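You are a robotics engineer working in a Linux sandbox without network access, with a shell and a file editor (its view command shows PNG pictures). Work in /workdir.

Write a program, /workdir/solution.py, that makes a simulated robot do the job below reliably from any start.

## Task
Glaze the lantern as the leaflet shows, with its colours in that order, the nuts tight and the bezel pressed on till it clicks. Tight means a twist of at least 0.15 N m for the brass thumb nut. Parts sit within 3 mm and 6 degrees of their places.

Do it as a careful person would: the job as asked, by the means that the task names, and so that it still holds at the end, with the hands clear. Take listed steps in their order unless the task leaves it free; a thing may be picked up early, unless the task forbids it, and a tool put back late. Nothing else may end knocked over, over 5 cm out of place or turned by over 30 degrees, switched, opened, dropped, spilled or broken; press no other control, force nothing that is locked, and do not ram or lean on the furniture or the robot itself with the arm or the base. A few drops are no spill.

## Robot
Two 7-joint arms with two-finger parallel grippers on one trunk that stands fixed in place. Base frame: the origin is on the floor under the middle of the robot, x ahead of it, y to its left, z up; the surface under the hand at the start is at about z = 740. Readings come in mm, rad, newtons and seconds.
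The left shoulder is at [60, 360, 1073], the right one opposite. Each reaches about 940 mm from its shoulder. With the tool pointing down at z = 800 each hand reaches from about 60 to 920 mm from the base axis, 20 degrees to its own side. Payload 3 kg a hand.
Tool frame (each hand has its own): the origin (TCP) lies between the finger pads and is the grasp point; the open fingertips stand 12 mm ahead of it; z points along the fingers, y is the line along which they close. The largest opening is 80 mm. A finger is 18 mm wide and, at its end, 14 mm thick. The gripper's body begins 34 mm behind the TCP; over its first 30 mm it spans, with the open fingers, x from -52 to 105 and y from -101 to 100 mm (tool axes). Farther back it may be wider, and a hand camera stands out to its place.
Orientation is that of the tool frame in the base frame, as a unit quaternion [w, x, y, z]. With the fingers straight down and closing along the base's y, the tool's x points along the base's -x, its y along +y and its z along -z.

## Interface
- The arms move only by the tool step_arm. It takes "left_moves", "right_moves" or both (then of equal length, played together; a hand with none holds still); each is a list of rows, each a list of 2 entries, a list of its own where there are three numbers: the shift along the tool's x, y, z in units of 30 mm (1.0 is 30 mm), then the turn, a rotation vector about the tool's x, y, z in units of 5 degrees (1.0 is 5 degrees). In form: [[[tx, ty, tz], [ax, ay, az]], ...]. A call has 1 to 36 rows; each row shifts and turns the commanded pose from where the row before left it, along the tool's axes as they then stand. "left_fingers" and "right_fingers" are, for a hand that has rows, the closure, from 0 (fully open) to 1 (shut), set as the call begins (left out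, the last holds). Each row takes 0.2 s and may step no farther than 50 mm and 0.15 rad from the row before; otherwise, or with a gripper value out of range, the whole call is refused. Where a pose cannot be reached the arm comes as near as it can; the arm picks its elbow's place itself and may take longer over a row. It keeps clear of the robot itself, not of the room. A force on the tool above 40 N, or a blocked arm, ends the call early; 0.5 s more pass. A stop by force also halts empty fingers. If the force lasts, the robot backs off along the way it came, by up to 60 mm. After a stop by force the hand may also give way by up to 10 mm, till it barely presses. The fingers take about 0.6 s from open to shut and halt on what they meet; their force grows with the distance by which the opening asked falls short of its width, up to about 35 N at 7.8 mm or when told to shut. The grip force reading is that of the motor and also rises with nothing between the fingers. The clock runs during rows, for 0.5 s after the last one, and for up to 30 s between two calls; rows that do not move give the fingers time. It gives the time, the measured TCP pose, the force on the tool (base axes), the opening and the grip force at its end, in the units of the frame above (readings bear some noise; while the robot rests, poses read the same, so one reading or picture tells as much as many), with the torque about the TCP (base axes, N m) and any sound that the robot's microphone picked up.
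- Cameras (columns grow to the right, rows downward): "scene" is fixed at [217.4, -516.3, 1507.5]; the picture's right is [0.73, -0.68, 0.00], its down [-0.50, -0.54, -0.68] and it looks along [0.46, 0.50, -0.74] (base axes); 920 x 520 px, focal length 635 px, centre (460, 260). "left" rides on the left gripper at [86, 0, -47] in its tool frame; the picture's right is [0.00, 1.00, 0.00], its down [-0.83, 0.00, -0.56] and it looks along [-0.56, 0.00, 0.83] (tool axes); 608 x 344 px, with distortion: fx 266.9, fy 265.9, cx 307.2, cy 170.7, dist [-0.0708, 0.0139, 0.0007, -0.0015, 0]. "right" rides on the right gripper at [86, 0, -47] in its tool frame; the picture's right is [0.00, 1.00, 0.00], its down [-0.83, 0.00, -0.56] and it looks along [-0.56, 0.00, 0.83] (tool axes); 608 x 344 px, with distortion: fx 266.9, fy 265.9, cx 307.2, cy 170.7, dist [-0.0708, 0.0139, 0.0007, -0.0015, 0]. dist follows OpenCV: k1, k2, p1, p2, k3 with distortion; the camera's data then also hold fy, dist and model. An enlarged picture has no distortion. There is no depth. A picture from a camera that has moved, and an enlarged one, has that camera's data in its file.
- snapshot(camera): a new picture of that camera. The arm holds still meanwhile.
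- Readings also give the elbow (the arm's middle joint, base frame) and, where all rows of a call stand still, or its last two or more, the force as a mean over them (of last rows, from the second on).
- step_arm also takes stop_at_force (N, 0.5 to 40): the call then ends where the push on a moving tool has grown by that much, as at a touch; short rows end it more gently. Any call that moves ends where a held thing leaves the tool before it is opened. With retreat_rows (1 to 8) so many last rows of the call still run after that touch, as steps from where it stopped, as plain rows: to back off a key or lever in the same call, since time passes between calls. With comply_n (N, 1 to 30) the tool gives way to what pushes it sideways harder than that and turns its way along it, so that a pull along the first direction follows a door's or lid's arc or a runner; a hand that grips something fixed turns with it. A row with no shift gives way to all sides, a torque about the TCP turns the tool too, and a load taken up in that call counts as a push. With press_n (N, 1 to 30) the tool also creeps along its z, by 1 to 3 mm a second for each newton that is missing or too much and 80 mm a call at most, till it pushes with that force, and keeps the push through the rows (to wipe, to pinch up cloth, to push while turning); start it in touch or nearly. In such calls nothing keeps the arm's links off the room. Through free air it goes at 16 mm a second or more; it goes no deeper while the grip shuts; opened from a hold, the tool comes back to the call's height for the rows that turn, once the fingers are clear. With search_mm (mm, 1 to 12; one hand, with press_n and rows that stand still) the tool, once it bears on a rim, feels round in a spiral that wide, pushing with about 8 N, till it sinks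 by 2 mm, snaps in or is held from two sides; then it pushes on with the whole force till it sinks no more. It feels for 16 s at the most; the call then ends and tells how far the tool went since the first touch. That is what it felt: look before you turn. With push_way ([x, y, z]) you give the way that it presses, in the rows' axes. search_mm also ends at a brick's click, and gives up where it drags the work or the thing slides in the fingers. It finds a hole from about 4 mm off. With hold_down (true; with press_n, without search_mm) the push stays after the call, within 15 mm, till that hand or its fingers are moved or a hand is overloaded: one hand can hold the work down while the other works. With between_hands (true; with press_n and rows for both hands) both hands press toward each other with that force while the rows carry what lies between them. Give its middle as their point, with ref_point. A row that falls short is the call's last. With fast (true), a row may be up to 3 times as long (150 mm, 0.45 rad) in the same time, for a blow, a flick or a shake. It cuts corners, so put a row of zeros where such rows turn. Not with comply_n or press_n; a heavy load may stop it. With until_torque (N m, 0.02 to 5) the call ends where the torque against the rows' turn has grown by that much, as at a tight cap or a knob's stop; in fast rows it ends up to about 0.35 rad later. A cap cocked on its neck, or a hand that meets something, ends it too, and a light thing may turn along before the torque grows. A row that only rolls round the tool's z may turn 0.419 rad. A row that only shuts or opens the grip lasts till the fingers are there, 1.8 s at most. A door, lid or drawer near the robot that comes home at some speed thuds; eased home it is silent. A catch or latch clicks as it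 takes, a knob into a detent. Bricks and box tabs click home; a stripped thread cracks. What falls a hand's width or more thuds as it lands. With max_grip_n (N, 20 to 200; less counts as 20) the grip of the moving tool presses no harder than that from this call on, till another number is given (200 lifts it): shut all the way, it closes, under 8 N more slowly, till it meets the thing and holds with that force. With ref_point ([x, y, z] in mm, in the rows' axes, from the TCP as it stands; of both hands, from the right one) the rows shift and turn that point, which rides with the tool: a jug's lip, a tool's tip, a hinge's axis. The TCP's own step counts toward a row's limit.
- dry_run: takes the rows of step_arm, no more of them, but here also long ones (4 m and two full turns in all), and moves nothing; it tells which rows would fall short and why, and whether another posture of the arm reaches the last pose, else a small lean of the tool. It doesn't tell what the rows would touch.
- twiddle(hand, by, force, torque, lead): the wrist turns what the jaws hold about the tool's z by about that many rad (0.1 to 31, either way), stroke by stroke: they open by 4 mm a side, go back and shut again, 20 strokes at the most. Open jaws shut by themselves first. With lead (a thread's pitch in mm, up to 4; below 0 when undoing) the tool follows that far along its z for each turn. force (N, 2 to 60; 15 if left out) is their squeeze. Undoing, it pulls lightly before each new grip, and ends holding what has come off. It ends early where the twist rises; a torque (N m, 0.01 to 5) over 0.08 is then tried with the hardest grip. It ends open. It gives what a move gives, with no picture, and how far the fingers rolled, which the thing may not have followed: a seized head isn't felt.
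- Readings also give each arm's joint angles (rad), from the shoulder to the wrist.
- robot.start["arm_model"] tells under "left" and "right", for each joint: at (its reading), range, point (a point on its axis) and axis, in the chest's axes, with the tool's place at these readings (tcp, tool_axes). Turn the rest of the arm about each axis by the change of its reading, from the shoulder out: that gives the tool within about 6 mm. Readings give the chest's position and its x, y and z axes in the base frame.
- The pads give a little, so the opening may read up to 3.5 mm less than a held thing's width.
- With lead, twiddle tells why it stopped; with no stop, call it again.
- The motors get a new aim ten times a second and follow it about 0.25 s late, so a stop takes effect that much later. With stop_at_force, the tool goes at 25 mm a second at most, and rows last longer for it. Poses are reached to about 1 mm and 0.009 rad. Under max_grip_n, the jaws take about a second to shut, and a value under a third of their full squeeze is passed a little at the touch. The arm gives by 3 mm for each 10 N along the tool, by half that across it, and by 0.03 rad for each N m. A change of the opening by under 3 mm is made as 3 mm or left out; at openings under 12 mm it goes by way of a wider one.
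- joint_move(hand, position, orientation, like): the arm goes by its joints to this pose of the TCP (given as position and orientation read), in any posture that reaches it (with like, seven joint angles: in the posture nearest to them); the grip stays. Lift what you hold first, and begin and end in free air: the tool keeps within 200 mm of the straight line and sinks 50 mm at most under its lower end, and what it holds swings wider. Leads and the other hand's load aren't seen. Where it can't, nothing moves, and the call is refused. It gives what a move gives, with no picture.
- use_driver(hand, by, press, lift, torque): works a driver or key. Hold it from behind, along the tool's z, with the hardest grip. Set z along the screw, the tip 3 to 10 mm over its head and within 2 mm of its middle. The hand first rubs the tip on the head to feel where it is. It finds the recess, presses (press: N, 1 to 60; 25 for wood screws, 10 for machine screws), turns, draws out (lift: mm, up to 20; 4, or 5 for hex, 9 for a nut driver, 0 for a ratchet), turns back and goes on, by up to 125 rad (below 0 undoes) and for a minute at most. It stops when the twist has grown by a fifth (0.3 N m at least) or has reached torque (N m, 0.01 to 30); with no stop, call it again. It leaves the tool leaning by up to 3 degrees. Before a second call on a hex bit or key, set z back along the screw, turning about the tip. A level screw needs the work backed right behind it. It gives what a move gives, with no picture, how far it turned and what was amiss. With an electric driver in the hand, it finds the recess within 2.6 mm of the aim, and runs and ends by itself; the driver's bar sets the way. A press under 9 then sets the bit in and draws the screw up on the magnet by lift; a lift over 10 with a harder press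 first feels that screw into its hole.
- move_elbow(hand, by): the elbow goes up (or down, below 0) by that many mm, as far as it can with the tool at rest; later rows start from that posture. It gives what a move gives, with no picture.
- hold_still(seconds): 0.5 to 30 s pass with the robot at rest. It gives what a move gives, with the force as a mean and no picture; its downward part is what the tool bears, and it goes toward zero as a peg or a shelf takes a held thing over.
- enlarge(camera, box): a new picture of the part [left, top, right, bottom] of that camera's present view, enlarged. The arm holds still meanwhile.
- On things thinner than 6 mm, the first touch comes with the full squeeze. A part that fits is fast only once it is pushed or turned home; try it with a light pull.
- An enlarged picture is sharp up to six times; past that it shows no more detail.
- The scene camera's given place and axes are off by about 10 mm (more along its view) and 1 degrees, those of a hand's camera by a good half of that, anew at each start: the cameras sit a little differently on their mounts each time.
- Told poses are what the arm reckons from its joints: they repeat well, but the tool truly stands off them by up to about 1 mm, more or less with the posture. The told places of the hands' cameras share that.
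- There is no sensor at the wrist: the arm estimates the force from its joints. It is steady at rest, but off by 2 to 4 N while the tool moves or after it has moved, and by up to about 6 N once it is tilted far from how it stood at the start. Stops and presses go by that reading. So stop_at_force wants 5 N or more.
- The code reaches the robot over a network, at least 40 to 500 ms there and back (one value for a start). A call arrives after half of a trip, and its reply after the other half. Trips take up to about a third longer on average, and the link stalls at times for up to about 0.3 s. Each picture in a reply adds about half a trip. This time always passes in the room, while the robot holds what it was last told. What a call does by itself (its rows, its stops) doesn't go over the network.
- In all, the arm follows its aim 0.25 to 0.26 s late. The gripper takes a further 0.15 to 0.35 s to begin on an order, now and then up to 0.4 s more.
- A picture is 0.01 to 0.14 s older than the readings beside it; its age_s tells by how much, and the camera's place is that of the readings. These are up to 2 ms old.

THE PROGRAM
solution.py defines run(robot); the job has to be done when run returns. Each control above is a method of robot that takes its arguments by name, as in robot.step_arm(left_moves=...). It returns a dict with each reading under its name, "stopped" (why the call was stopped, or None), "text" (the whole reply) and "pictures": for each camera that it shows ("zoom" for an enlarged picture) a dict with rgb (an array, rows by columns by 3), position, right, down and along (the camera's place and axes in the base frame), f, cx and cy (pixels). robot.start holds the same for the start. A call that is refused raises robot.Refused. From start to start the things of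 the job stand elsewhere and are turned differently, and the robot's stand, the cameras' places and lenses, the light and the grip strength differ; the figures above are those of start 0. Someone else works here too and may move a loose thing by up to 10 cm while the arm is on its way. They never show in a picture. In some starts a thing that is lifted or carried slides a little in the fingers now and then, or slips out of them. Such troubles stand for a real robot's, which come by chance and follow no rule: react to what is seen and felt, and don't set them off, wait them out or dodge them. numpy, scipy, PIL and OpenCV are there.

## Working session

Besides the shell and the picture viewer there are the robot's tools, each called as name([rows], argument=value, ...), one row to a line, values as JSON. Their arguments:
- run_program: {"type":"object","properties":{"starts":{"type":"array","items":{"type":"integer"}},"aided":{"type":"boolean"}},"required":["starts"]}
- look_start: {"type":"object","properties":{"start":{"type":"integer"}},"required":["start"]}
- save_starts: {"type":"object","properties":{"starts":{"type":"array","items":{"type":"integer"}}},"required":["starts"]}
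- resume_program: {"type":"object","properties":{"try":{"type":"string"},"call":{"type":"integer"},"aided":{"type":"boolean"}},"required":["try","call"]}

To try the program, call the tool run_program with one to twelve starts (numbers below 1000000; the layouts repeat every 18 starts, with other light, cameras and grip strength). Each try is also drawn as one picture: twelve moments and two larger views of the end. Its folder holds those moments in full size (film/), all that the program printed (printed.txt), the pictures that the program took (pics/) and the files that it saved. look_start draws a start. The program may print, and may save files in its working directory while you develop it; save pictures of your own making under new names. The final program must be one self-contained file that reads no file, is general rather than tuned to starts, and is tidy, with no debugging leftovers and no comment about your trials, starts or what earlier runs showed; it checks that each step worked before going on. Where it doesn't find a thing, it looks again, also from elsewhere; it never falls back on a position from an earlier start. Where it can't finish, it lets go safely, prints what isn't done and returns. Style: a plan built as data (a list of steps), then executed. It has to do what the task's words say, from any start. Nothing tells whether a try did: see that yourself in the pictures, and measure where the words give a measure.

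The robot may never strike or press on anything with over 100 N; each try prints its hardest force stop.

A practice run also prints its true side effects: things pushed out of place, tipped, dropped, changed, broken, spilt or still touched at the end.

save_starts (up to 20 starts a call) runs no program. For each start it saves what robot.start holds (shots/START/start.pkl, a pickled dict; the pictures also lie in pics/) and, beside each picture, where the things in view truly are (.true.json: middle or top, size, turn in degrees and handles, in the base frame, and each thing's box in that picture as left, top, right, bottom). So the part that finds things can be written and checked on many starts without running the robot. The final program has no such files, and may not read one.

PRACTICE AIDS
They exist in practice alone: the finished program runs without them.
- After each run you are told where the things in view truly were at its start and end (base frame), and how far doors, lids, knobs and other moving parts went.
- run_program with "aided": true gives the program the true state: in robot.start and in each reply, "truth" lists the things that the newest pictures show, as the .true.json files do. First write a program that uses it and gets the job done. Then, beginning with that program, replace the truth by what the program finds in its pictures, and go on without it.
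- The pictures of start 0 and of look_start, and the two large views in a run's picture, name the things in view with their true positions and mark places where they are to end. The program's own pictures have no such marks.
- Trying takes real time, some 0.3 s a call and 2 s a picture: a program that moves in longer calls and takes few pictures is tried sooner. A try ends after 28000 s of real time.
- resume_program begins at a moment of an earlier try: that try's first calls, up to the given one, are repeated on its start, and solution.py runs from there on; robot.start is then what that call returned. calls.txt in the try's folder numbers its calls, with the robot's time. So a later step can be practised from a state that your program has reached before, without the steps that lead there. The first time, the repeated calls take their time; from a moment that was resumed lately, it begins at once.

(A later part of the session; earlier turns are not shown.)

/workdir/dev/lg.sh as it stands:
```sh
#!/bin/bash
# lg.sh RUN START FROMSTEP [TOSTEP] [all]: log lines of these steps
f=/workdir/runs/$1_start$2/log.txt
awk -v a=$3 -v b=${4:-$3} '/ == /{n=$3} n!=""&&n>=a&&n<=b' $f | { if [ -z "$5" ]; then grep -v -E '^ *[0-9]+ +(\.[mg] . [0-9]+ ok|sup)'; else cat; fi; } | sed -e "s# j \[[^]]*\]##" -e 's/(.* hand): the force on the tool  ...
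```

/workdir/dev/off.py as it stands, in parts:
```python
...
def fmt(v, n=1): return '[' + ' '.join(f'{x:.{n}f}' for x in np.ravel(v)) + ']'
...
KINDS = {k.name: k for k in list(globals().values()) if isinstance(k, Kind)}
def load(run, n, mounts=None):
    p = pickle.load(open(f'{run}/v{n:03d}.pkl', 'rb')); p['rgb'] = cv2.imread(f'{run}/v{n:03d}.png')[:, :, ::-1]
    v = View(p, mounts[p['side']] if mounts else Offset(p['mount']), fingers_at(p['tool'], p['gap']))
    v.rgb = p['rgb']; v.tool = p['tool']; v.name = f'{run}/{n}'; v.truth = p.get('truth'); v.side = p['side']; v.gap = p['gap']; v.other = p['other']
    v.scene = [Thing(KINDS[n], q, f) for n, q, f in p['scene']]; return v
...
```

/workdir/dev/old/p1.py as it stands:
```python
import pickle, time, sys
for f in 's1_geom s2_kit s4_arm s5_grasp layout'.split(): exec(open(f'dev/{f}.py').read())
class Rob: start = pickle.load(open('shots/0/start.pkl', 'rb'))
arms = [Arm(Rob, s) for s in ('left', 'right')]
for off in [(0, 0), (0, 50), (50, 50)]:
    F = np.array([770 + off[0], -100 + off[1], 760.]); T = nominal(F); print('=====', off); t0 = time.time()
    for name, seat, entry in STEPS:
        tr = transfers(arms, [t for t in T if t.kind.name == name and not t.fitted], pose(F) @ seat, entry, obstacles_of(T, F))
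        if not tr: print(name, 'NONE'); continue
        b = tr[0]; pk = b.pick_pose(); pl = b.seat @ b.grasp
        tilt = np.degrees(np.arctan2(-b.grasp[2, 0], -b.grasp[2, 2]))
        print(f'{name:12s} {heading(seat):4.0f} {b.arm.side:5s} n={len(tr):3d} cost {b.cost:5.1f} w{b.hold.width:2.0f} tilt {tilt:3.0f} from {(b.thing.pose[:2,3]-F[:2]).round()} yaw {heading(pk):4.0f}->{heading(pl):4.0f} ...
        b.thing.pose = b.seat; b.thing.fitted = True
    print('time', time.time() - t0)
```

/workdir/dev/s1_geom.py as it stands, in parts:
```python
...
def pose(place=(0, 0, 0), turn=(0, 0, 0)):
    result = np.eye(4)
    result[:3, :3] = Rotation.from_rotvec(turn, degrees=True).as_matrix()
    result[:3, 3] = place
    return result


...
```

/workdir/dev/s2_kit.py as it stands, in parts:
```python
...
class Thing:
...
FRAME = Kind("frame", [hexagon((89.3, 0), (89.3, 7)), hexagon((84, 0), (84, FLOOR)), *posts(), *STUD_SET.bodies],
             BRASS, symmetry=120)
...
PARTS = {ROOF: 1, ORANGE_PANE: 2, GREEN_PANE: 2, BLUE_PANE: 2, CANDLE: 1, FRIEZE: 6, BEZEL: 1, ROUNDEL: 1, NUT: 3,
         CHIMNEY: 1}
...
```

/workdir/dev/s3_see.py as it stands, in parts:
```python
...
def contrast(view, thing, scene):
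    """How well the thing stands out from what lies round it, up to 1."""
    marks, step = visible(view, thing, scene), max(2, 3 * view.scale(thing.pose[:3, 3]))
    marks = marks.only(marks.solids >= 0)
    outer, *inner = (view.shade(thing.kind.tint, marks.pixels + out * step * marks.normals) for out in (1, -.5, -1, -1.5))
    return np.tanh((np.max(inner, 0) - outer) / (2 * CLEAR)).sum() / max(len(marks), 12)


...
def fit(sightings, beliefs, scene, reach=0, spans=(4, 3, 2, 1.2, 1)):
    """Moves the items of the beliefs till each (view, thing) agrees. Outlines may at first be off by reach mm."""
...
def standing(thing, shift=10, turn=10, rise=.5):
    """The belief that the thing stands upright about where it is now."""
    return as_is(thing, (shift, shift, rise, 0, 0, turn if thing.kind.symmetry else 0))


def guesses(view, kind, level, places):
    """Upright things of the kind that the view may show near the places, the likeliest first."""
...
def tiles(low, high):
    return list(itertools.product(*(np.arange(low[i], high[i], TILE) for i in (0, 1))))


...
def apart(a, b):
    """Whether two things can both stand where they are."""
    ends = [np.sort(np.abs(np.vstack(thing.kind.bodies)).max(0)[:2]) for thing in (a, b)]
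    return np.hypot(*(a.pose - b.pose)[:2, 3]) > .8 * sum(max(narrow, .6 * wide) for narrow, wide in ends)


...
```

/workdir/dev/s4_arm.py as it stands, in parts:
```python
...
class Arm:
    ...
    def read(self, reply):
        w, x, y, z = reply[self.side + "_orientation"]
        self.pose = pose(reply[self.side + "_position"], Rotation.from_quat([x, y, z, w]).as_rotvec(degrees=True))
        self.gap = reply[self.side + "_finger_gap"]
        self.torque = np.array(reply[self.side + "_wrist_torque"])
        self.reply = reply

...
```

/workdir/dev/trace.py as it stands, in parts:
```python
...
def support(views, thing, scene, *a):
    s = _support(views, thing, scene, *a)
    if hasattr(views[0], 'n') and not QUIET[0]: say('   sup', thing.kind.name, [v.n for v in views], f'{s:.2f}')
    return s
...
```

```bash
cd /workdir; for s in 3 5 6 8 11 12 13; do echo "--- $s"; for n in 15 16 17; do dev/lg.sh 018 $s $n $n all | grep -v -E ' sup (nut|frame)|elbow' | awk '/==/{print} /hover/{h=1} h{print; if(/\.T /){c++}; if(c>=1 && /\.g /){exit}}' | cut -c1-125; done; done 2>&1 | head -130
```

```text
--- 3
 506 == 15 nut -0 right cost 25 w22 tilt 15 drop 0.0 stroke 100 from [-148 -55] call 295 wall 1462
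 529 hover v100 sup 0.49 d [-1.3 0.7 -0.8 -0.2 6.3 -0.0] base d [-0.6 1.4 0.0 0.1] at [769.6 -148.5 760.3 -0.3] 
 530 .m r 1 ok [830.4 -116.2 908.2] y75 e [-0.3 -0.5 0.8] 0.3 F [-2 1 -2] Tz -0.01 gap 21.1 
 532 .F r 6 ok [831.0 -115.7 904.2] y75 e [0.3 -0.0 4.3] 0.1 F [-4 -0 5] Tz 0.06 gap 21.1 
 536 .T r 13 ok [829.4 -114.3 903.5] y-25 e [0.8 -0.5 1.6] 0.2 F [-1 -2 4] Tz 0.08 gap 20.5 
 538 .g r 1 ok [829.4 -114.4 903.4] y-25 e [0.8 -0.6 1.5] 0.1 F [-2 -0 0] Tz 0.11 gap 27.6 
 798 == 16 nut -0 left cost 23 w22 tilt 20 drop 0.0 stroke 120 from [-150 54] call 441 wall 2637
 824 hover v105 sup 0.59 d [1.9 0.3 -2.0 -1.8 6.3 -0.1] base d [-0.2 -0.7 0.5 0.2] at [769.2 -149.1 760.6 0.1] 
 825 .m l 1 ok [705.5 -116.7 918.9] y30 e [0.7 0.7 0.3] 0.3 F [-0 3 1] Tz -0.22 gap 20.5 
 825 hover v107 sup 0.70 d [-0.3 1.1 -0.3 0.4 1.2 -0.0] base d [0.1 0.2 -0.4 -0.1] at [769.3 -148.8 760.3 0.1] 
 827 .m l 1 ok [705.4 -118.0 907.5] y30 e [0.0 -0.1 -0.9] 0.4 F [-2 3 0] Tz -0.04 gap 20.5 
 828 .F l 5 ok [705.9 -117.8 902.8] y30 e [0.5 0.1 1.9] 0.3 F [1 4 5] Tz 0.09 gap 20.5 
 832 .T l 15 ok [707.7 -111.7 904.3] y-90 e [0.9 -2.7 1.4] 1.0 F [5 -5 0] Tz 0.04 gap 20.5 
 834 .g l 1 ok [707.8 -111.8 904.3] y-90 e [1.0 -2.8 1.4] 0.7 F [-1 -1 -1] Tz 0.01 gap 27.6 
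1078 == 17 nut -0 right cost 21 w22 tilt 5 drop 0.0 stroke 110 from [-147 1] call 574 wall 3610
1102 hover v115 sup 0.10 d [-5.1 0.2 -4.6 -0.7 -1.2 0.0] base d [0.3 0.5 -0.3 -0.2] at [767.1 -149.5 759.7 -0.5] 
1104 .m r 1 ok [762.0 -216.3 920.0] y144 e [-0.3 -0.4 -0.9] 0.2 F [-2 0 0] Tz 0.08 gap 20.5 
1104 .m l 2 ok [629.9 88.0 1047.2] y-60 e [0.4 1.0 0.6] 0.2 F [-2 -1 -0] Tz 0.16 gap 0.0 
1104 hover v117 sup 0.48 d [4.6 1.0 4.8 0.5 3.1 0.0] base d [-0.1 -0.7 0.5 -0.0] at [767.0 -150.2 760.2 -0.5] 
1106 .m r 1 ok [766.1 -218.9 917.3] y144 e [-1.0 0.2 0.7] 0.6 F [-3 0 -0] Tz 0.03 gap 20.5 
1106 hover v119 sup 0.53 d [0.6 0.5 -1.0 -0.4 -0.7 0.0] base d [-0.4 -1.1 -0.1 -0.0] at [766.6 -151.3 760.1 -0.5] 
1108 .m r 1 ok [767.7 -219.7 907.4] y145 e [0.4 0.2 -0.1] 0.4 F [-2 1 -1] Tz -0.11 gap 20.5 
1109 .F r 5 NO [767.6 -220.3 903.3] y145 e [0.3 -0.4 3.3] 0.4 F [-6 -0 0] Tz 0.09 gap 20.5 row 4 
1112 .T r 14 ok [766.7 -220.4 903.1] y34 e [-0.1 2.7 1.1] 0.4 F [-2 5 2] Tz 0.02 gap 20.5 
1114 .g r 1 ok [766.6 -220.5 903.0] y34 e [-0.2 2.6 1.0] 0.4 F [-2 0 1] Tz 0.01 gap 27.6 
--- 5
 548 == 15 nut -0 right cost 23 w22 tilt 10 drop 0.0 stroke 105 from [-149 -55] call 293 wall 1552
 575 == 15 nut -0 right cost 23 w22 tilt 10 drop 0.0 stroke 105 from [-151 -52] call 307 wall 1601
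 593 hover v106 sup 0.72 d [0.2 1.1 0.0 0.5 -0.9 -0.0] base d [0.4 -0.8 -0.0 0.0] at [770.1 -200.2 760.1 0.1] 
 596 .m r 1 ok [831.5 -166.0 906.6] y80 e [-0.1 -0.1 -0.2] 0.2 F [2 1 -0] Tz -0.10 gap 20.5 
 597 .F r 5 NO [830.2 -165.2 901.9] y80 e [-1.4 0.7 2.6] 0.1 F [-3 2 2] Tz -0.10 gap 20.5 row 4 
 602 .T r 14 ok [830.0 -164.4 901.5] y-24 e [0.2 1.4 0.2] 0.7 F [-3 4 2] Tz -0.17 gap 20.5 
 604 .g r 1 ok [830.0 -164.4 901.5] y-24 e [0.2 1.4 0.2] 0.6 F [2 1 1] Tz -0.16 gap 27.6 
 881 == 16 nut -0 right cost 24 w22 tilt 0 drop 0.0 stroke 105 from [-149 56] call 451 wall 2990
 907 hover v117 sup 0.77 d [0.3 1.0 -0.6 -0.1 0.3 0.1] base d [0.5 0.2 -0.2 0.2] at [770.2 -200.5 760.4 -0.2] 
 910 .m r 1 ok [710.6 -164.5 907.7] y-160 e [0.4 -0.4 0.6] 0.4 F [0 2 -1] Tz -0.04 gap 20.5 
 911 .F r 5 NO [709.8 -163.8 903.3] y-160 e [-0.4 0.3 3.7] 0.1 F [-0 1 1] Tz -0.04 gap 20.5 row 5 
 915 .T r 14 ok [711.2 -165.3 903.1] y95 e [0.5 0.9 1.5] 0.3 F [-1 0 6] Tz -0.02 gap 20.5 
 917 .g r 1 ok [711.1 -165.3 903.1] y95 e [0.4 0.9 1.5] 0.3 F [1 0 1] Tz 0.02 gap 27.6 
--- 6
 555 == 15 nut -0 right cost 28 w22 tilt 20 drop 0.0 stroke 95 from [-149 -55] call 279 wall 1483
 580 hover v97 sup 0.57 d [0.7 1.2 -1.0 -0.3 2.3 0.0] base d [0.1 0.4 0.4 0.1] at [769.3 -99.0 760.0 -0.3] 
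 582 .m r 1 ok [830.6 -65.7 908.3] y70 e [-0.1 0.9 0.5] 0.3 F [2 -0 -1] Tz -0.13 gap 21.2 
 584 .F r 5 NO [830.2 -66.5 903.4] y70 e [-0.5 0.1 3.1] 0.5 F [1 1 0] Tz 0.07 gap 20.9 row 4 
 587 .T r 12 ok [829.0 -64.1 903.0] y-26 e [1.2 0.7 0.7] 0.5 F [7 6 -1] Tz -0.08 gap 20.9 
 590 .g r 1 ok [829.1 -64.2 902.9] y-26 e [1.3 0.6 0.6] 0.7 F [0 0 -0] Tz -0.03 gap 27.8 
--- 8
 546 == 15 nut -0 right cost 21 w22 tilt 5 drop 0.0 stroke 110 from [-148 -55] call 289 wall 1537
 570 hover v100 sup 0.63 d [1.4 1.6 -0.2 1.1 -1.1 -0.0] base d [0.1 0.4 0.0 0.1] at [769.4 -249.1 759.4 -0.4] 
 572 .m r 1 ok [831.7 -216.0 905.4] y85 e [0.2 -0.3 0.0] 0.4 F [-1 0 -0] Tz 0.02 gap 21.1 
 573 .F r 4 ok [830.6 -215.6 901.4] y85 e [-0.9 0.1 1.4] 0.2 F [-3 0 3] Tz 0.21 gap 20.5 
 577 .T r 14 ok [830.2 -214.9 901.1] y-26 e [1.4 0.3 1.2] 0.4 F [6 1 -0] Tz 0.03 gap 20.5 
 578 .g r 1 ok [830.2 -214.9 901.0] y-26 e [1.4 0.3 1.1] 0.5 F [-1 0 -1] Tz 0.02 gap 27.6 
 782 == 16 nut -0 right cost 24 w22 tilt 0 drop 0.0 stroke 105 from [-150 -3] call 400 wall 2775
 811 hover v105 sup 0.82 d [0.8 0.9 -0.6 -0.4 1.6 -0.1] base d [-0.2 0.4 0.3 -0.2] at [768.2 -247.1 760.5 -0.5] 
 813 .m r 1 ok [709.7 -210.3 907.5] y-160 e [0.9 -0.2 -0.2] 0.1 F [-1 2 -1] Tz 0.00 gap 20.5 
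 814 .F r 5 ok [709.1 -211.3 902.5] y-160 e [0.3 -1.2 2.3] 0.2 F [-1 -2 4] Tz -0.01 gap 20.5 
 819 .T r 14 ok [708.3 -212.7 902.3] y95 e [-0.8 0.1 0.1] 0.3 F [-0 0 0] Tz 0.02 gap 20.4 
 820 .g r 1 ok [708.3 -212.7 902.3] y95 e [-0.8 0.1 0.1] 0.3 F [-0 -0 -1] Tz 0.02 gap 27.4 
1098 == 17 nut -0 right cost 22 w22 tilt 0 drop 0.0 stroke 100 from [-148 52] call 537 wall 3988
1120 hover v110 sup 0.65 d [0.2 1.1 -0.2 -0.4 0.8 -0.0] base d [-0.6 0.2 -0.3 -0.3] at [765.8 -246.7 760.8 -1.5] 
1122 .m r 1 ok [765.8 -316.3 908.0] y139 e [0.1 0.3 0.2] 0.4 F [0 0 -0] Tz 0.08 gap 21.1 
1124 .F r 5 ok [766.0 -316.9 902.5] y139 e [0.3 -0.3 2.2] 0.2 F [-1 -1 4] Tz -0.01 gap 21.1 
1128 .T r 13 ok [764.8 -317.2 902.4] y38 e [1.0 1.2 0.1] 0.2 F [4 4 -2] Tz 0.06 gap 20.9 
1130 .g r 1 ok [764.9 -317.3 902.4] y39 e [1.1 1.1 0.1] 0.1 F [-1 0 -0] Tz 0.02 gap 27.9 
--- 11
--- 12
 652 == 15 nut -0 right cost 37 w22 tilt 20 drop 0.0 stroke 90 from [-149 -56] call 319 wall 1691
 678 hover v111 sup 0.69 d [-0.5 -0.2 -0.9 -0.2 3.4 -0.0] base d [-0.5 0.2 -0.6 -0.1] at [768.9 -49.0 760.3 -0.6] 
 681 .m r 1 ok [828.7 -16.3 907.1] y69 e [-0.4 0.3 -0.4] 0.3 F [0 2 1] Tz 0.14 gap 20.4 
 683 .F r 5 ok [829.8 -16.6 904.0] y69 e [0.7 -0.0 4.0] 0.3 F [-2 1 6] Tz 0.21 gap 20.4 
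 686 .T r 12 ok [827.8 -13.6 902.3] y-21 e [-0.2 0.2 0.3] 0.3 F [-1 0 0] Tz 0.17 gap 20.4 
 688 .g r 1 ok [827.8 -13.6 902.3] y-21 e [-0.2 0.2 0.3] 0.3 F [0 0 0] Tz 0.16 gap 27.4 
--- 13
```

```bash
cd /workdir; cat dev/layout.py dev/p1.py; python3 -c "
import pickle,glob
f=sorted(glob.glob('shots/*/start.pkl'))[0]
s=pickle.load(open(f,'rb'))
m=s['arm_model']['right']
for k,v in m.items(): print(k,v)
"; grep -c 'T . .* NO' runs/018_start*/log.txt; grep -h 'T . .* NO' runs/018_start*/log.txt | cut -c1-200 | head -20
```

```text
def nominal(F):
    T = [Thing(FRAME, pose(F), True), Thing(SURROUNDINGS, pose(F), True)]
    P = dict(b=BLUE_PANE, o=ORANGE_PANE, g=GREEN_PANE)
    for x, cols in ((-165, 'bog'), (-100, 'gbo')):
        for y, c in zip((125, 215, 305), cols):
            T += [Thing(P[c], pose(F + [x, y, 0])), Thing(FRIEZE, pose(F + [x, -y, 0])), Thing(HOLDER, pose(F + [x, y, 0])), Thing(HOLDER, pose(F + [x, -y, 0]))]
    for y in (-55, 0, 55): T.append(Thing(NUT, pose(F + [-150, y, 0])))
    for n, p in ((CANDLE, (-20, 300, 0)), (CHIMNEY, (72, 280, 0)), (ROUNDEL, (-20, 200, 18)), (BEZEL, (72, 175, 0)), (ROOF, (28, -245, 0))):
        T.append(Thing(n, pose(F + p)))
    return T
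def face(a, z): return pose(polar(FACE_RING, a, z), (0, 0, a))
def steps(first=180, fr=None):
    A = [(first + 60 * i) % 360 for i in range(6)]
    return [(CANDLE, pose((0, 0, FLOOR)), 9), (CHIMNEY, pose((0, 0, FLOOR)), 91)] + \
  [(c, face(a, FLOOR), 102) for c, a in zip([ORANGE_PANE, GREEN_PANE, BLUE_PANE] * 2, A)] + \
  [(FRIEZE, face(a, PANE_TOP), 32) for a in fr or A] + [(ROOF, pose((0, 0, POST_TOP)), 10.5)] + \
  [(NUT, pose(polar(70, a, ROOF_TOP)), 7.5) for a in STUDS] + [(ROUNDEL, pose((0, 0, POST_TOP + 35.3)), 3), (BEZEL, pose((0, 0, POST_TOP + 22.3)), 16)]
import pickle, time, sys
for f in 's1_geom s2_kit s3_see s4_arm s5_grasp layout'.split(): exec(open(f'dev/{f}.py').read())
class Rob: start = pickle.load(open('shots/0/start.pkl', 'rb'))
arms = [Arm(Rob, s) for s in ('left', 'right')]
for off in eval(sys.argv[1]):
    F = np.array([770 + off[0], -100 + off[1], 760.]); T = nominal(F); print('=====', off); t0 = time.time()
    for kind, seat, entry in eval(sys.argv[2]):
        b = best_transfer(arms, [t for t in T if t.kind is kind and not t.fitted], pose(F) @ seat, entry, T)
        if not b: print(kind.name, 'NONE'); t = [t for t in T if t.kind is kind and not t.fitted][0]; t.pose = pose(F) @ seat; t.fitted = True; continue
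        pk = b.pick_pose(); st = pose(F) @ seat @ spin(b.placing.turn); pl = st @ b.grasp
        tilt = np.degrees(np.arctan2(-b.grasp[2, 0], -b.grasp[2, 2]))
        if b.cost > float(sys.argv[3]): print(f'{kind.name[:7]:7s} {heading(seat):4.0f} {b.arm.side[0]} c{b.cost:3.0f} w{b.hold.width:2.0f} tilt {tilt:3.0f} from {(b.thing.pose[:2,3]-F[:2]).round()} yaw {heading(pk):4.0f}->{heading(pl):4.0f} str {b.arm.stretch(pk):.0f} {b.arm.stretch(pl):.0f} drop {b.placing.lift:.1f} stroke {b.placing.stroke} g {b.grasp[:3,3].round()}')
        b.thing.pose = st; b.thing.fitted = True
    print('time', round(time.time() - t0))
at [0.21241, -0.03613, 0.11118, 2.09963, 0.00367, 1.07914, 0.32097]
range [[-2.86234, 2.86234], [-1.72788, 1.72788], [-2.86234, 2.86234], [0.10472, 3.03687], [-2.86234, 2.86234], [-0.57596, 3.12414], [-3.64774, 2.07694]]
point [[60.0, -360.0, 0.0], [60.0, -360.0, 0.0], [48.8, -362.4, 315.8], [127.0, -336.2, 318.8], [484.9, -216.7, 209.8], [484.9, -216.7, 209.8], [568.3, -189.0, 102.6]]
axis [[0.0, 0.0, 1.0], [-0.2108, 0.9775, 0.0], [-0.0353, -0.0076, 0.9993], [-0.3178, 0.9481, -0.004], [0.8359, 0.2782, -0.4731], [-0.3162, 0.9487, -0.0008], [-0.0009, -0.0011, -1.0]]
slides [False, False, False, False, False, False, False]
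tcp [568.2, -189.1, 2.6]
tool_axes [[-1.0, -0.0008, 0.0009], [-0.0008, 1.0, -0.0011], [-0.0009, -0.0011, -1.0]]
runs/018_start0/log.txt:0
runs/018_start11/log.txt:0
runs/018_start12/log.txt:8
runs/018_start13/log.txt:0
runs/018_start3/log.txt:4
runs/018_start5/log.txt:14
runs/018_start6/log.txt:1
runs/018_start8/log.txt:16
 772    .T r 12 NO [824.1 -9.5 904.1] y-21 e [-3.9 4.3 2.1] 0.6 F [-0 5 -1] Tz -0.01 gap 21.3 j [0.8 1.1 -0.6] 
 841    .T r 12 NO [823.4 -9.4 902.8] y-21 e [-4.6 4.4 0.8] 0.4 F [-6 6 -0] Tz 0.05 gap 20.4 j [0.7 1.1 -0.4] 
 919    .T r 12 NO [824.4 -8.8 903.7] y-21 e [-3.6 5.0 1.7] 0.7 F [0 8 -0] Tz 0.10 gap 20.6 j [0.6 1.1 -0.3] 
 956    .T r 12 NO [825.5 -8.1 903.8] y-20 e [-2.5 5.7 1.8] 0.7 F [2 0 -0] Tz 0.07 gap 20.2 j [0.6 1.1 -0.3] row 12 (right hand): the torque grew by the amount asked; the commanded pose is
 967    .T r 30 NO [826.6 -10.8 903.2] y3 e [-1.4 3.0 1.2] 24.2 F [1 2 -1] Tz 0.05 gap 20.2 j [0.5 1.0 -0.1] row 23 (right hand): the torque grew by the amount asked; the commanded pose is
 975    .T r 12 NO [825.8 -7.8 903.2] y-21 e [-2.2 6.0 1.2] 0.5 F [0 10 0] Tz 0.10 gap 20.6 j [0.6 1.1 -0.3] 
1012    .T r 12 NO [824.4 -5.8 902.5] y-21 e [-3.6 8.0 0.5] 0.4 F [1 9 2] Tz 0.15 gap 20.6 j [0.6 1.1 -0.3] 
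1020    .T r 12 NO [823.6 -16.5 902.5] y17 e [-4.4 -2.7 0.5] 37.8 F [-0 2 0] Tz 0.00 gap 16.0 j [0.4 1.0 -0.0] row 8 (right hand): the held thing left the tool; the commanded pose is now the
1288    .T r 14 NO [762.3 -224.4 897.4] y34 e [-4.5 -1.3 -4.6] 0.8 F [-4 0 2] Tz -0.14 gap 21.3 j [0.1 0.7 0.1] 
1294    .T r 14 NO [767.0 -224.5 901.0] y129 e [0.2 -1.4 -1.0] 94.7 F [-4 -1 1] Tz 0.10 gap 20.8 j [-0.2 0.8 0.5] row 4 (right hand): the torque grew by the amount asked; the commanded pose is 
1299    .T r 37 NO [767.1 -223.8 901.4] y131 e [0.3 -0.7 -0.6] 96.8 F [-6 -1 3] Tz 0.16 gap 20.5 j [-0.2 0.8 0.5] row 6 (right hand): the torque grew by the amount asked; the commanded pose is 
1304    .T r 37 NO [767.0 -223.5 901.3] y129 e [0.2 -0.4 -0.7] 94.7 F [-4 0 1] Tz 0.12 gap 20.8 j [-0.2 0.8 0.4] row 6 (right hand): the torque grew by the amount asked; the commanded pose is 
 682    .T r 14 NO [833.9 -164.5 897.1] y-24 e [4.1 1.3 -4.2] 0.9 F [-4 3 1] Tz -0.04 gap 20.5 j [0.4 1.0 -0.2] 
 701    .T r 14 NO [830.9 -162.9 901.0] y-25 e [1.1 2.9 -0.3] 0.4 F [1 1 1] Tz 0.14 gap 20.5 j [0.4 0.9 -0.2] row 14 (right hand): the torque grew by the amount asked; the commanded pose is
 736    .T r 14 NO [832.1 -163.4 900.3] y-5 e [2.3 2.4 -1.0] 19.9 F [1 3 0] Tz 0.13 gap 20.5 j [0.3 0.9 -0.1] row 12 (right hand): the torque grew by the amount asked; the commanded pose is
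 793    .T r 14 NO [832.9 -163.9 899.2] y19 e [3.1 1.9 -2.1] 44.3 F [2 1 0] Tz 0.00 gap 20.5 j [0.2 0.9 0.1] row 9 (right hand): the torque grew by the amount asked; the commanded pose is 
 805    .T r 35 NO [830.0 -164.2 902.6] y18 e [0.2 1.6 1.3] 43.1 F [1 4 1] Tz -0.05 gap 20.1 j [0.2 0.9 0.1] row 22 (right hand): the torque grew by the amount asked; the commanded pose is
 821    .T r 14 NO [831.4 -165.0 900.3] y53 e [1.6 0.8 -1.0] 77.8 F [-1 -0 -0] Tz 0.08 gap 20.5 j [0.1 0.9 0.2] row 6 (right hand): the torque grew by the amount asked; the commanded pose is 
 830    .T r 35 NO [830.4 -165.4 902.8] y47 e [0.6 0.4 1.5] 71.5 F [1 0 1] Tz 0.03 gap 20.1 j [0.1 0.9 0.2] row 12 (right hand): the torque grew by the amount asked; the commanded pose is
 836    .T r 14 NO [831.7 -166.3 901.9] y74 e [1.9 -0.5 0.6] 98.7 F [-0 1 -0] Tz -0.12 gap 20.5 j [0.1 1.0 0.3] row 2 (right hand): the torque grew by the amount asked; the commanded pose is 
```

View /workdir/start0/pics/000_scene.png

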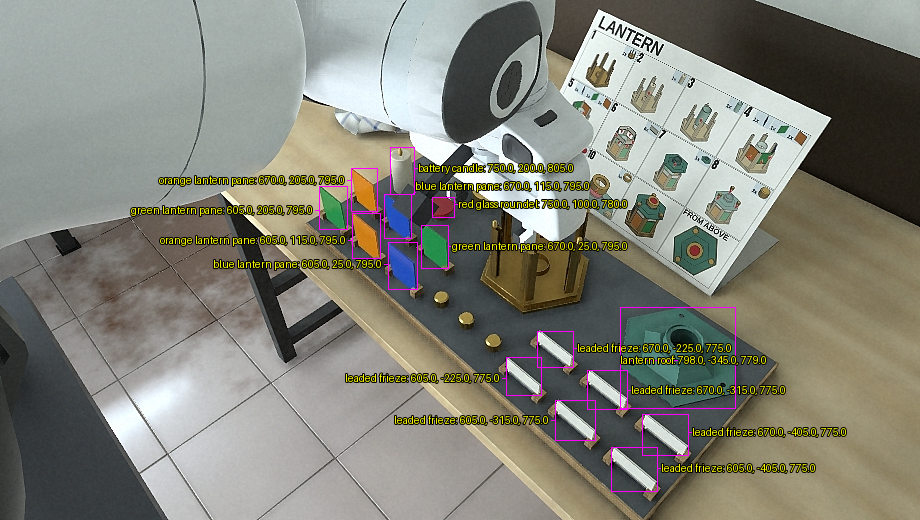

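```bash
cd /workdir; dev/lg.sh 018 8 16 16 all | grep -E '\.(T|m|g) r' | sed -n 8,70p | awk '{print $1,$2,$4,$5,$9,$11,$12,$13,$14,"F",$16,$17,$18,$20,$22}' | paste - - | cut -c1-170; tail -5 runs/018_start8/calls.txt | cut -c1-300; ls shots
```

```text
820 .g 1 ok y95 [-0.8 0.1 0.1] 0.3 F [-0 -0 -1] 0.02 27.4	822 .m 5 ok y-160 [-0.5 0.5 0.0] 0.6 F [-1 1 -1] 0.00 27.4
823 .g 1 ok y-160 [-0.1 -1.3 -0.1] 0.2 F [0 -1 -1] 0.07 20.8	827 .T 14 ok y94 [-0.8 0.3 -0.4] 0.2 F [-0 -0 1] 0.05 20.8
828 .g 1 ok y94 [-0.9 0.3 -0.3] 0.2 F [-0 -0 1] -0.08 27.8	830 .m 5 ok y-160 [-1.5 0.5 -0.1] 0.5 F [-2 -1 1] -0.02 27.8
831 .g 1 ok y-161 [-0.8 -1.3 0.0] 0.1 F [-1 -2 1] 0.01 20.9	834 .T 14 ok y94 [-1.3 0.9 -0.3] 0.5 F [2 2 -1] -0.05 20.9
836 .g 1 ok y94 [-1.4 0.6 -0.4] 0.5 F [-1 0 -1] 0.00 27.9	838 .m 5 ok y-160 [-1.5 0.3 -0.9] 0.2 F [-2 0 -1] 0.03 27.9
839 .g 1 ok y-161 [-0.8 -1.6 -0.3] 0.3 F [1 -1 -1] 0.07 21.1	842 .T 14 ok y94 [-1.1 0.7 -0.7] 0.6 F [2 2 1] 0.00 21.1
844 .g 1 ok y94 [-2.1 0.0 -0.3] 0.4 F [-2 2 2] -0.02 27.9	846 .m 5 ok y-160 [-2.0 0.1 -0.6] 0.3 F [-1 -1 0] 0.06 27.9
847 .g 1 ok y-161 [-1.8 -1.8 -0.4] 0.3 F [1 -3 2] -0.03 21.1	851 .T 14 ok y94 [-1.3 1.6 -1.0] 0.6 F [5 5 -1] 0.04 21.1
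853 .g 1 ok y94 [-1.2 1.6 -1.0] 0.7 F [0 2 -0] 0.04 27.0	854 .m 5 ok y-160 [-2.7 0.7 -0.5] 0.5 F [-1 -1 -2] 0.13 27.0
856 .g 1 ok y-161 [-2.1 -1.8 -0.3] 0.2 F [1 -3 -2] 0.04 21.3	859 .T 14 ok y94 [-1.4 1.9 -0.6] 0.7 F [4 4 1] 0.01 21.3
861 .g 1 ok y94 [-1.4 1.9 -0.6] 0.8 F [-2 1 1] 0.02 27.2	863 .m 5 ok y-161 [-3.5 0.3 0.0] 0.3 F [-0 -1 0] 0.04 27.3
864 .g 1 ok y-161 [-2.6 -2.1 -0.2] 0.5 F [2 -3 0] -0.02 21.3	868 .T 14 ok y94 [-1.7 2.5 -0.4] 0.6 F [9 2 1] 0.20 21.3
870 .g 1 ok y94 [-1.6 2.6 -0.4] 0.6 F [0 -2 0] 0.12 27.3	871 .m 5 ok y-160 [-4.1 0.5 0.3] 0.3 F [-2 0 1] 0.04 27.3
873 .g 1 ok y-161 [-3.1 -2.0 0.4] 0.7 F [-2 -6 2] -0.10 21.3	877 .T 14 ok y94 [-2.0 2.8 0.0] 0.6 F [8 6 -0] 0.02 21.3
879 .g 1 ok y94 [-2.0 2.8 -0.1] 0.6 F [-1 1 -0] 0.00 27.3	880 .m 5 ok y-161 [-3.9 0.4 0.1] 0.6 F [1 -0 1] 0.01 27.3
882 .g 1 ok y-161 [-3.5 -2.0 0.4] 0.8 F [3 -4 0] -0.03 21.2	886 .T 14 ok y94 [-2.0 2.9 0.0] 0.8 F [9 5 -0] -0.01 21.1
888 .g 1 ok y94 [-2.0 2.9 -0.1] 0.9 F [-1 0 -0] -0.01 27.0	890 .m 5 ok y-161 [-4.8 0.4 0.3] 0.5 F [0 0 -0] 0.13 27.3
891 .g 1 ok y-161 [-3.7 -2.1 0.3] 0.9 F [2 -3 -0] -0.12 20.8	897 .T 14 ok y94 [-2.4 3.7 -0.1] 0.6 F [11 8 -1] 0.07 20.5
899 .g 1 ok y94 [-2.4 3.7 0.0] 0.5 F [0 -0 -1] 0.04 27.6	901 .m 5 ok y-161 [-4.8 0.5 0.6] 0.4 F [-1 0 -0] 0.12 27.6
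902 .g 1 ok y-161 [-4.4 -2.0 0.4] 0.8 F [1 -4 -0] 0.04 20.5	906 .T 14 ok y94 [-2.6 3.7 0.0] 0.7 F [12 8 0] 0.07 20.5
908 .g 1 ok y94 [-2.6 3.7 0.0] 0.8 F [-0 0 1] 0.06 27.6	909 .m 5 ok y-161 [-5.8 0.5 0.1] 0.5 F [-0 1 -1] -0.04 27.6
911 .g 1 ok y-161 [-5.2 -2.1 0.2] 0.9 F [-1 -4 -1] 0.03 20.5	915 .T 14 ok y94 [-2.8 4.2 -0.2] 0.8 F [10 5 -2] 0.11 20.5
916 .g 1 ok y94 [-2.8 4.3 -0.2] 0.8 F [-2 -1 -2] 0.04 27.6	918 .m 5 NO y-161 [-6.1 0.6 0.2] 0.7 F [0 -0 -0] -0.08 27.6
920 .g 1 ok y-161 [0.7 -3.1 -0.3] 0.8 F [-1 -4 1] 0.04 20.5	924 .T 14 ok y94 [-2.6 1.6 -1.0] 0.5 F [-6 2 -1] 0.00 20.5
926 .g 1 ok y94 [-2.6 1.6 -1.1] 0.5 F [-1 1 -0] 0.02 27.6	928 .m 5 ok y-161 [-0.1 -0.3 -0.7] 0.3 F [-1 -1 0] 0.02 27.6
930 .g 1 ok y-161 [-0.7 -0.6 0.6] 0.5 F [-0 -4 1] -0.05 20.7	935 .T 14 ok y94 [-2.4 -0.6 0.0] 0.6 F [-4 -3 1] 0.04 20.5
937 .g 1 ok y94 [-2.5 -0.6 0.0] 0.6 F [0 0 -0] 0.02 27.6	938 .m 5 ok y-161 [-0.8 0.1 0.5] 0.4 F [-2 0 0] 0.00 27.6
940 .g 1 ok y-161 [-0.8 -0.6 0.5] 0.6 F [-0 -2 -1] 0.11 20.7	943 .T 14 ok y94 [-2.2 0.1 0.4] 0.4 F [-3 -2 -1] -0.01 20.5
945 .g 1 ok y94 [-2.3 0.1 0.3] 0.4 F [0 0 -1] -0.03 27.6	947 .m 5 ok y-160 [-1.9 -0.9 -1.0] 0.4 F [-1 -0 0] 0.14 27.6
949 .g 1 ok y-161 [-1.0 -0.9 0.0] 0.7 F [0 -2 1] 0.06 20.7	953 .T 14 ok y94 [-2.6 0.1 -0.4] 0.7 F [-1 1 0] 0.06 20.5
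954 .g 1 ok y94 [-2.6 0.1 -0.4] 0.7 F [-1 1 0] 0.05 27.6	956 .m 5 ok y-161 [-1.9 0.1 0.2] 0.4 F [0 0 0] -0.08 27.6
957 .g 1 ok y-161 [-1.4 -0.9 0.7] 0.5 F [-1 -3 3] -0.03 20.7	
729 1477.9 s step_arm
730 1478.0 s enlarge
731 1478.3 s enlarge
732 1482.8 s step_arm
733 1485.6 s step_arm
0
1
10
11
12
13
14
15
16
17
2
3
4
5
6
7
8
9
```

```bash
cd /workdir; cat dev/t6.py; echo; cat dev/t7.py; ls runs/018_start11 runs/018_start11/pics | head -60 | tr '\n' ' '; grep found runs/018_start*/log.txt | grep -E 'chimney|candle|\[\]' | cut -c1-150
```

```text
exec(open('/workdir/dev/off.py').read())
for s in map(int, sys.argv[1:]):
    vs=[load(f'runs/014_start{s}',n) for n in (16,12,13,17,14,15)]
    sc=vs[0].scene[:2]; F=sc[0].pose[:3,3]
    searched=[(v,[p for p in tiles(F+(-50,y,0)-220,F+(-50,y,0)+220) if p[0]<F[0]+150]) for y,vv in ((200,vs[1:3]),(-200,vs[4:])) for v in vv]
    for kind,count in PARTS.items():
        t0=time.time()
        found=recognise(vs,[guesses(v,kind,F[2],p) for v,p in searched],count,sc)
        print(s,kind.name,f'{time.time()-t0:.0f}s',*[fmt(t.pose[:2,3]-F[:2],0)+f'{sorted(contrast(v, t, sc) for v in vs)[-2]:.2f}/{support(vs,t,sc):.2f}' for t in found])
        sc=sc+found

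exec(open('/workdir/dev/off.py').read())
for s,n in [(3,100),(3,105),(3,107),(3,115),(5,106),(5,117),(6,97),(8,100),(12,111),(12,125)]:
    v=load(f'runs/018_start{s}',n); t=min([t for t in v.scene if t.kind is NUT],key=lambda t:distance(t.pose,v.tool))
    tr=min([x for x in v.truth if 'nut' in x['name']],key=lambda x:np.linalg.norm(x['centre']-v.tool[:3,3]))
    print(s,n,tr['centre'],tr['size'],tr['tilt'],'true-model in tool',fmt((tr['centre']-carry(t.pose,(0,0,8)))@v.tool[:3,:3]),'model tilt',fmt(turn_of(inverse(spin(heading(t.pose)))@t.pose)))
v=load('runs/018_start0',109); print([x for x in v.truth if 'nut' in x['name']][0])
cv2.imwrite('/tmp/a.png',np.hstack([cv2.resize(load(f'runs/018_start{s}',n).rgb[y:y+200,x:x+200,::-1],None,fx=2,fy=2,interpolation=cv2.INTER_CUBIC) for s,n,x,y in ((0,109,210,80),(3,98,210,70),(3,100,220,146))]))
runs/018_start11: calls.txt film film.png log.txt pics printed.txt solution.py state00.pkl state01.pkl v001.pkl v001.png v002.pkl v002.png v003.pkl v003.png v004.pkl v004.png v005.pkl v005.png v006.pkl v006.png v007.pkl v007.png v008.pkl v008.png v009.pkl v009.png v010.pkl v010.png v011.pkl v011.png v012.pkl v012.png v013.pkl v013.png v014.pkl v014.png v015.pkl v015.png v016.pkl v016.png v017.pkl v017.png v018.pkl v018.png v019.pkl v019.png v020.pkl v020.png v021.pkl v021.png v022.pkl v022.png v023.pkl v023.png v024.pkl v024.png v025.pkl v025.png runs/018_start0/log.txt:  72  found candle wall 273 [-22 300]0/0.94/0.55
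runs/018_start0/log.txt:  72  found chimney wall 370 [70 280]0/0.78/0.34
runs/018_start11/log.txt:  69  found candle wall 258 [-21 300]-0/0.95/0.64
runs/018_start11/log.txt:  69  found [] wall 361
runs/018_start11/log.txt: 120  found [] wall 425
runs/018_start12/log.txt:  85  found candle wall 259 [-19 301]-0/0.95/0.64
runs/018_start12/log.txt:  85  found chimney wall 356 [72 280]-0/0.73/0.37
runs/018_start12/log.txt: 141  found candle wall 439 [-20 301]0/0.98/0.83
runs/018_start12/log.txt:1042  found [] wall 3219
runs/018_start12/log.txt:1051  found [] wall 3232
runs/018_start13/log.txt:  78  found candle wall 275 [-21 300]-0/0.97/0.55
runs/018_start13/log.txt:  78  found chimney wall 369 [71 280]0/0.74/0.38
runs/018_start3/log.txt:  74  found candle wall 262 [-20 301]0/0.96/0.64
runs/018_start3/log.txt:  74  found chimney wall 366 [72 280]-0/0.75/0.32
runs/018_start5/log.txt:  79  found candle wall 269 [-20 301]-0/0.74/0.69
runs/018_start5/log.txt:  79  found chimney wall 374 [71 281]-0/0.79/0.30
runs/018_start6/log.txt:  83  found candle wall 287 [-19 300]0/0.96/0.64
runs/018_start6/log.txt:  83  found chimney wall 374 [73 279]-0/0.79/0.33
runs/018_start8/log.txt:  79  found candle wall 273 [-19 299]0/0.77/0.63
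runs/018_start8/log.txt:  79  found chimney wall 383 [73 279]0/0.79/0.28
```

```bash
cd /workdir; python3 - <<'E'
import cv2, numpy as np, glob
ims=[]
for s in range(18):
    f=sorted(glob.glob(f'shots/{s}/pics/*scene*.png'))[0]
    im=cv2.imread(f)[0:330,500:920]
    cv2.putText(im,str(s),(4,20),0,.7,(0,0,255),2)
    ims.append(cv2.resize(im,(330,260),interpolation=cv2.INTER_AREA))
cv2.imwrite('/tmp/a.png',np.vstack([np.hstack(ims[i:i+6]) for i in range(0,18,6)]))
E
```

```text
(no output)
```

View /tmp/a.png

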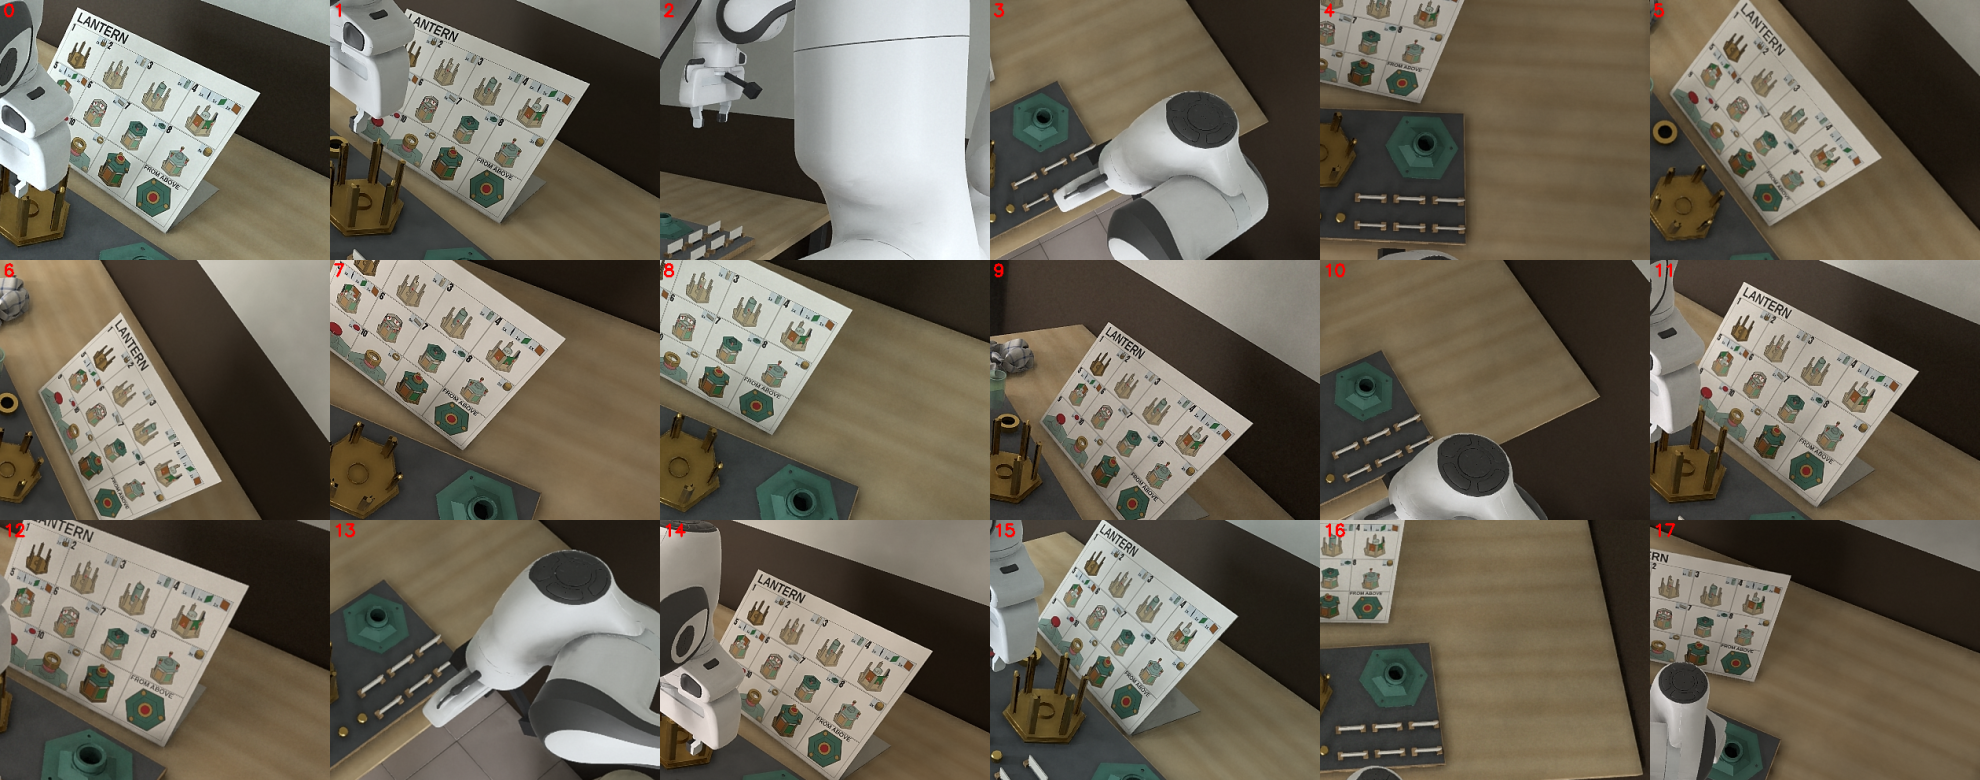

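```bash
cd /workdir; cat > dev/t8.py <<'E'
exec(open('/workdir/dev/off.py').read())
# true vs false candidates of one kind in the survey pictures
def rate(s, kind, tint):
    vs=[load(f'runs/018_start{s}',n) for n in range(12,18)]
    st=pickle.load(open(f'runs/018_start{s}/state00.pkl','rb'))
    sc=[Thing(KINDS[n],p,f) for n,p,f in st['scene'] if n!=kind.name and n!='holder']; F=sc[0].pose[:3,3]
    kind.tint=tint; kind.rims=[(r,tint) for r,_ in kind.rims]
    searched=[(v,[p for p in tiles(F+(-50,y,0)-220,F+(-50,y,0)+220) if p[0]<F[0]+150]) for y,vv in ((200,vs[1:3]),(-200,vs[4:])) for v in vv]
    known=[t for t in sc if t.kind in PARTS or t.kind is FRAME]; out=[]
    for v,p in searched:
        fresh=[]
        for t in guesses(v,kind,F[2],p):
            if len(fresh)<4 and all(apart(t,o) for o in known+fresh): fresh.append(t)
        for t in fresh:
            fit([(v,t) for v in vs],standing(t),sc,spans=(5,4,3,2))
            out.append((sorted(contrast(v,t,sc) for v in vs)[-2],support(vs,t,sc),t.pose[:2,3]-F[:2]))
    out.sort(key=lambda e:-e[0]-e[1])
    print(s,tint,*[f'{fmt(p,0)}{c:.2f}/{u:.2f}' for c,u,p in out[:5]],flush=True)
for s in eval(sys.argv[1]):
    for tint in eval(sys.argv[3]): rate(s,KINDS[sys.argv[2]],tint)
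E
(python3 dev/t8.py "(0,3,11,8)" chimney "[(-1.5,1.5,0),(-3,3,0)]" > /tmp/o1 &  python3 dev/t8.py "(5,6,12,13)" chimney "[(-1.5,1.5,0),(-3,3,0)]" > /tmp/o2; wait); cat /tmp/o1 /tmp/o2
```

```text
0 (-1.5, 1.5, 0) [70 280]0.78/0.34 [70 280]0.78/0.33 [-80 93]0.36/0.04 [-111 -39]0.32/0.01 [-139 185]0.28/0.05
0 (-3, 3, 0) [70 280]0.92/0.38 [70 280]0.92/0.37 [-111 -39]0.42/0.03 [-138 185]0.37/0.08 [-62 177]0.39/0.04
3 (-1.5, 1.5, 0) [72 280]0.75/0.32 [72 280]0.75/0.31 [-132 230]0.47/0.05 [-74 249]0.37/0.04 [-112 -35]0.31/0.02
3 (-3, 3, 0) [72 280]0.93/0.36 [72 280]0.93/0.35 [-131 229]0.56/0.06 [-74 250]0.41/0.07 [-135 324]0.43/0.05
11 (-1.5, 1.5, 0) [72 280]0.71/0.33 [72 280]0.71/0.32 [-123 144]0.31/0.08 [-135 323]0.32/0.04 [-135 187]0.21/0.07
11 (-3, 3, 0) [72 280]0.89/0.39 [72 280]0.90/0.38 [-269 -100]0.39/0.01 [-104 45]0.33/0.04 [167 -201]0.30/0.05
8 (-1.5, 1.5, 0) [73 279]0.79/0.28 [72 279]0.77/0.29 [94 318]0.49/0.06 [-63 217]0.40/0.05 [-134 193]0.26/0.04
8 (-3, 3, 0) [74 279]0.95/0.41 [73 279]0.94/0.35 [95 319]0.60/0.11 [-64 217]0.46/0.10 [-93 29]0.36/0.07
5 (-1.5, 1.5, 0) [71 281]0.79/0.30 [71 281]0.79/0.28 [-273 -4]0.48/0.04 [-272 -47]0.44/0.03 [-59 224]0.36/0.05
5 (-3, 3, 0) [71 281]0.94/0.37 [73 282]0.94/0.31 [-273 -5]0.67/0.08 [-272 -55]0.56/0.08 [-59 224]0.41/0.05
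6 (-1.5, 1.5, 0) [73 279]0.79/0.33 [73 279]0.79/0.33 [-132 323]0.49/0.03 [-78 95]0.33/0.04 [-137 182]0.31/0.05
6 (-3, 3, 0) [73 279]0.96/0.39 [73 279]0.95/0.39 [-132 323]0.55/0.04 [175 -180]0.35/0.09 [-112 -40]0.41/0.03
12 (-1.5, 1.5, 0) [72 280]0.73/0.37 [72 280]0.73/0.37 [-77 97]0.33/0.05 [-137 182]0.28/0.06 [-65 187]0.25/0.06
12 (-3, 3, 0) [72 280]0.92/0.46 [72 280]0.92/0.44 [-142 102]0.41/0.10 [-136 183]0.41/0.08 [165 -269]0.33/0.04
13 (-1.5, 1.5, 0) [71 280]0.74/0.38 [71 280]0.74/0.37 [-134 318]0.40/0.05 [-136 181]0.35/0.08 [187 246]0.33/0.06
13 (-3, 3, 0) [71 280]0.92/0.47 [70 280]0.93/0.46 [-138 182]0.38/0.08 [183 247]0.34/0.08 [-11 253]0.32/0.07
```

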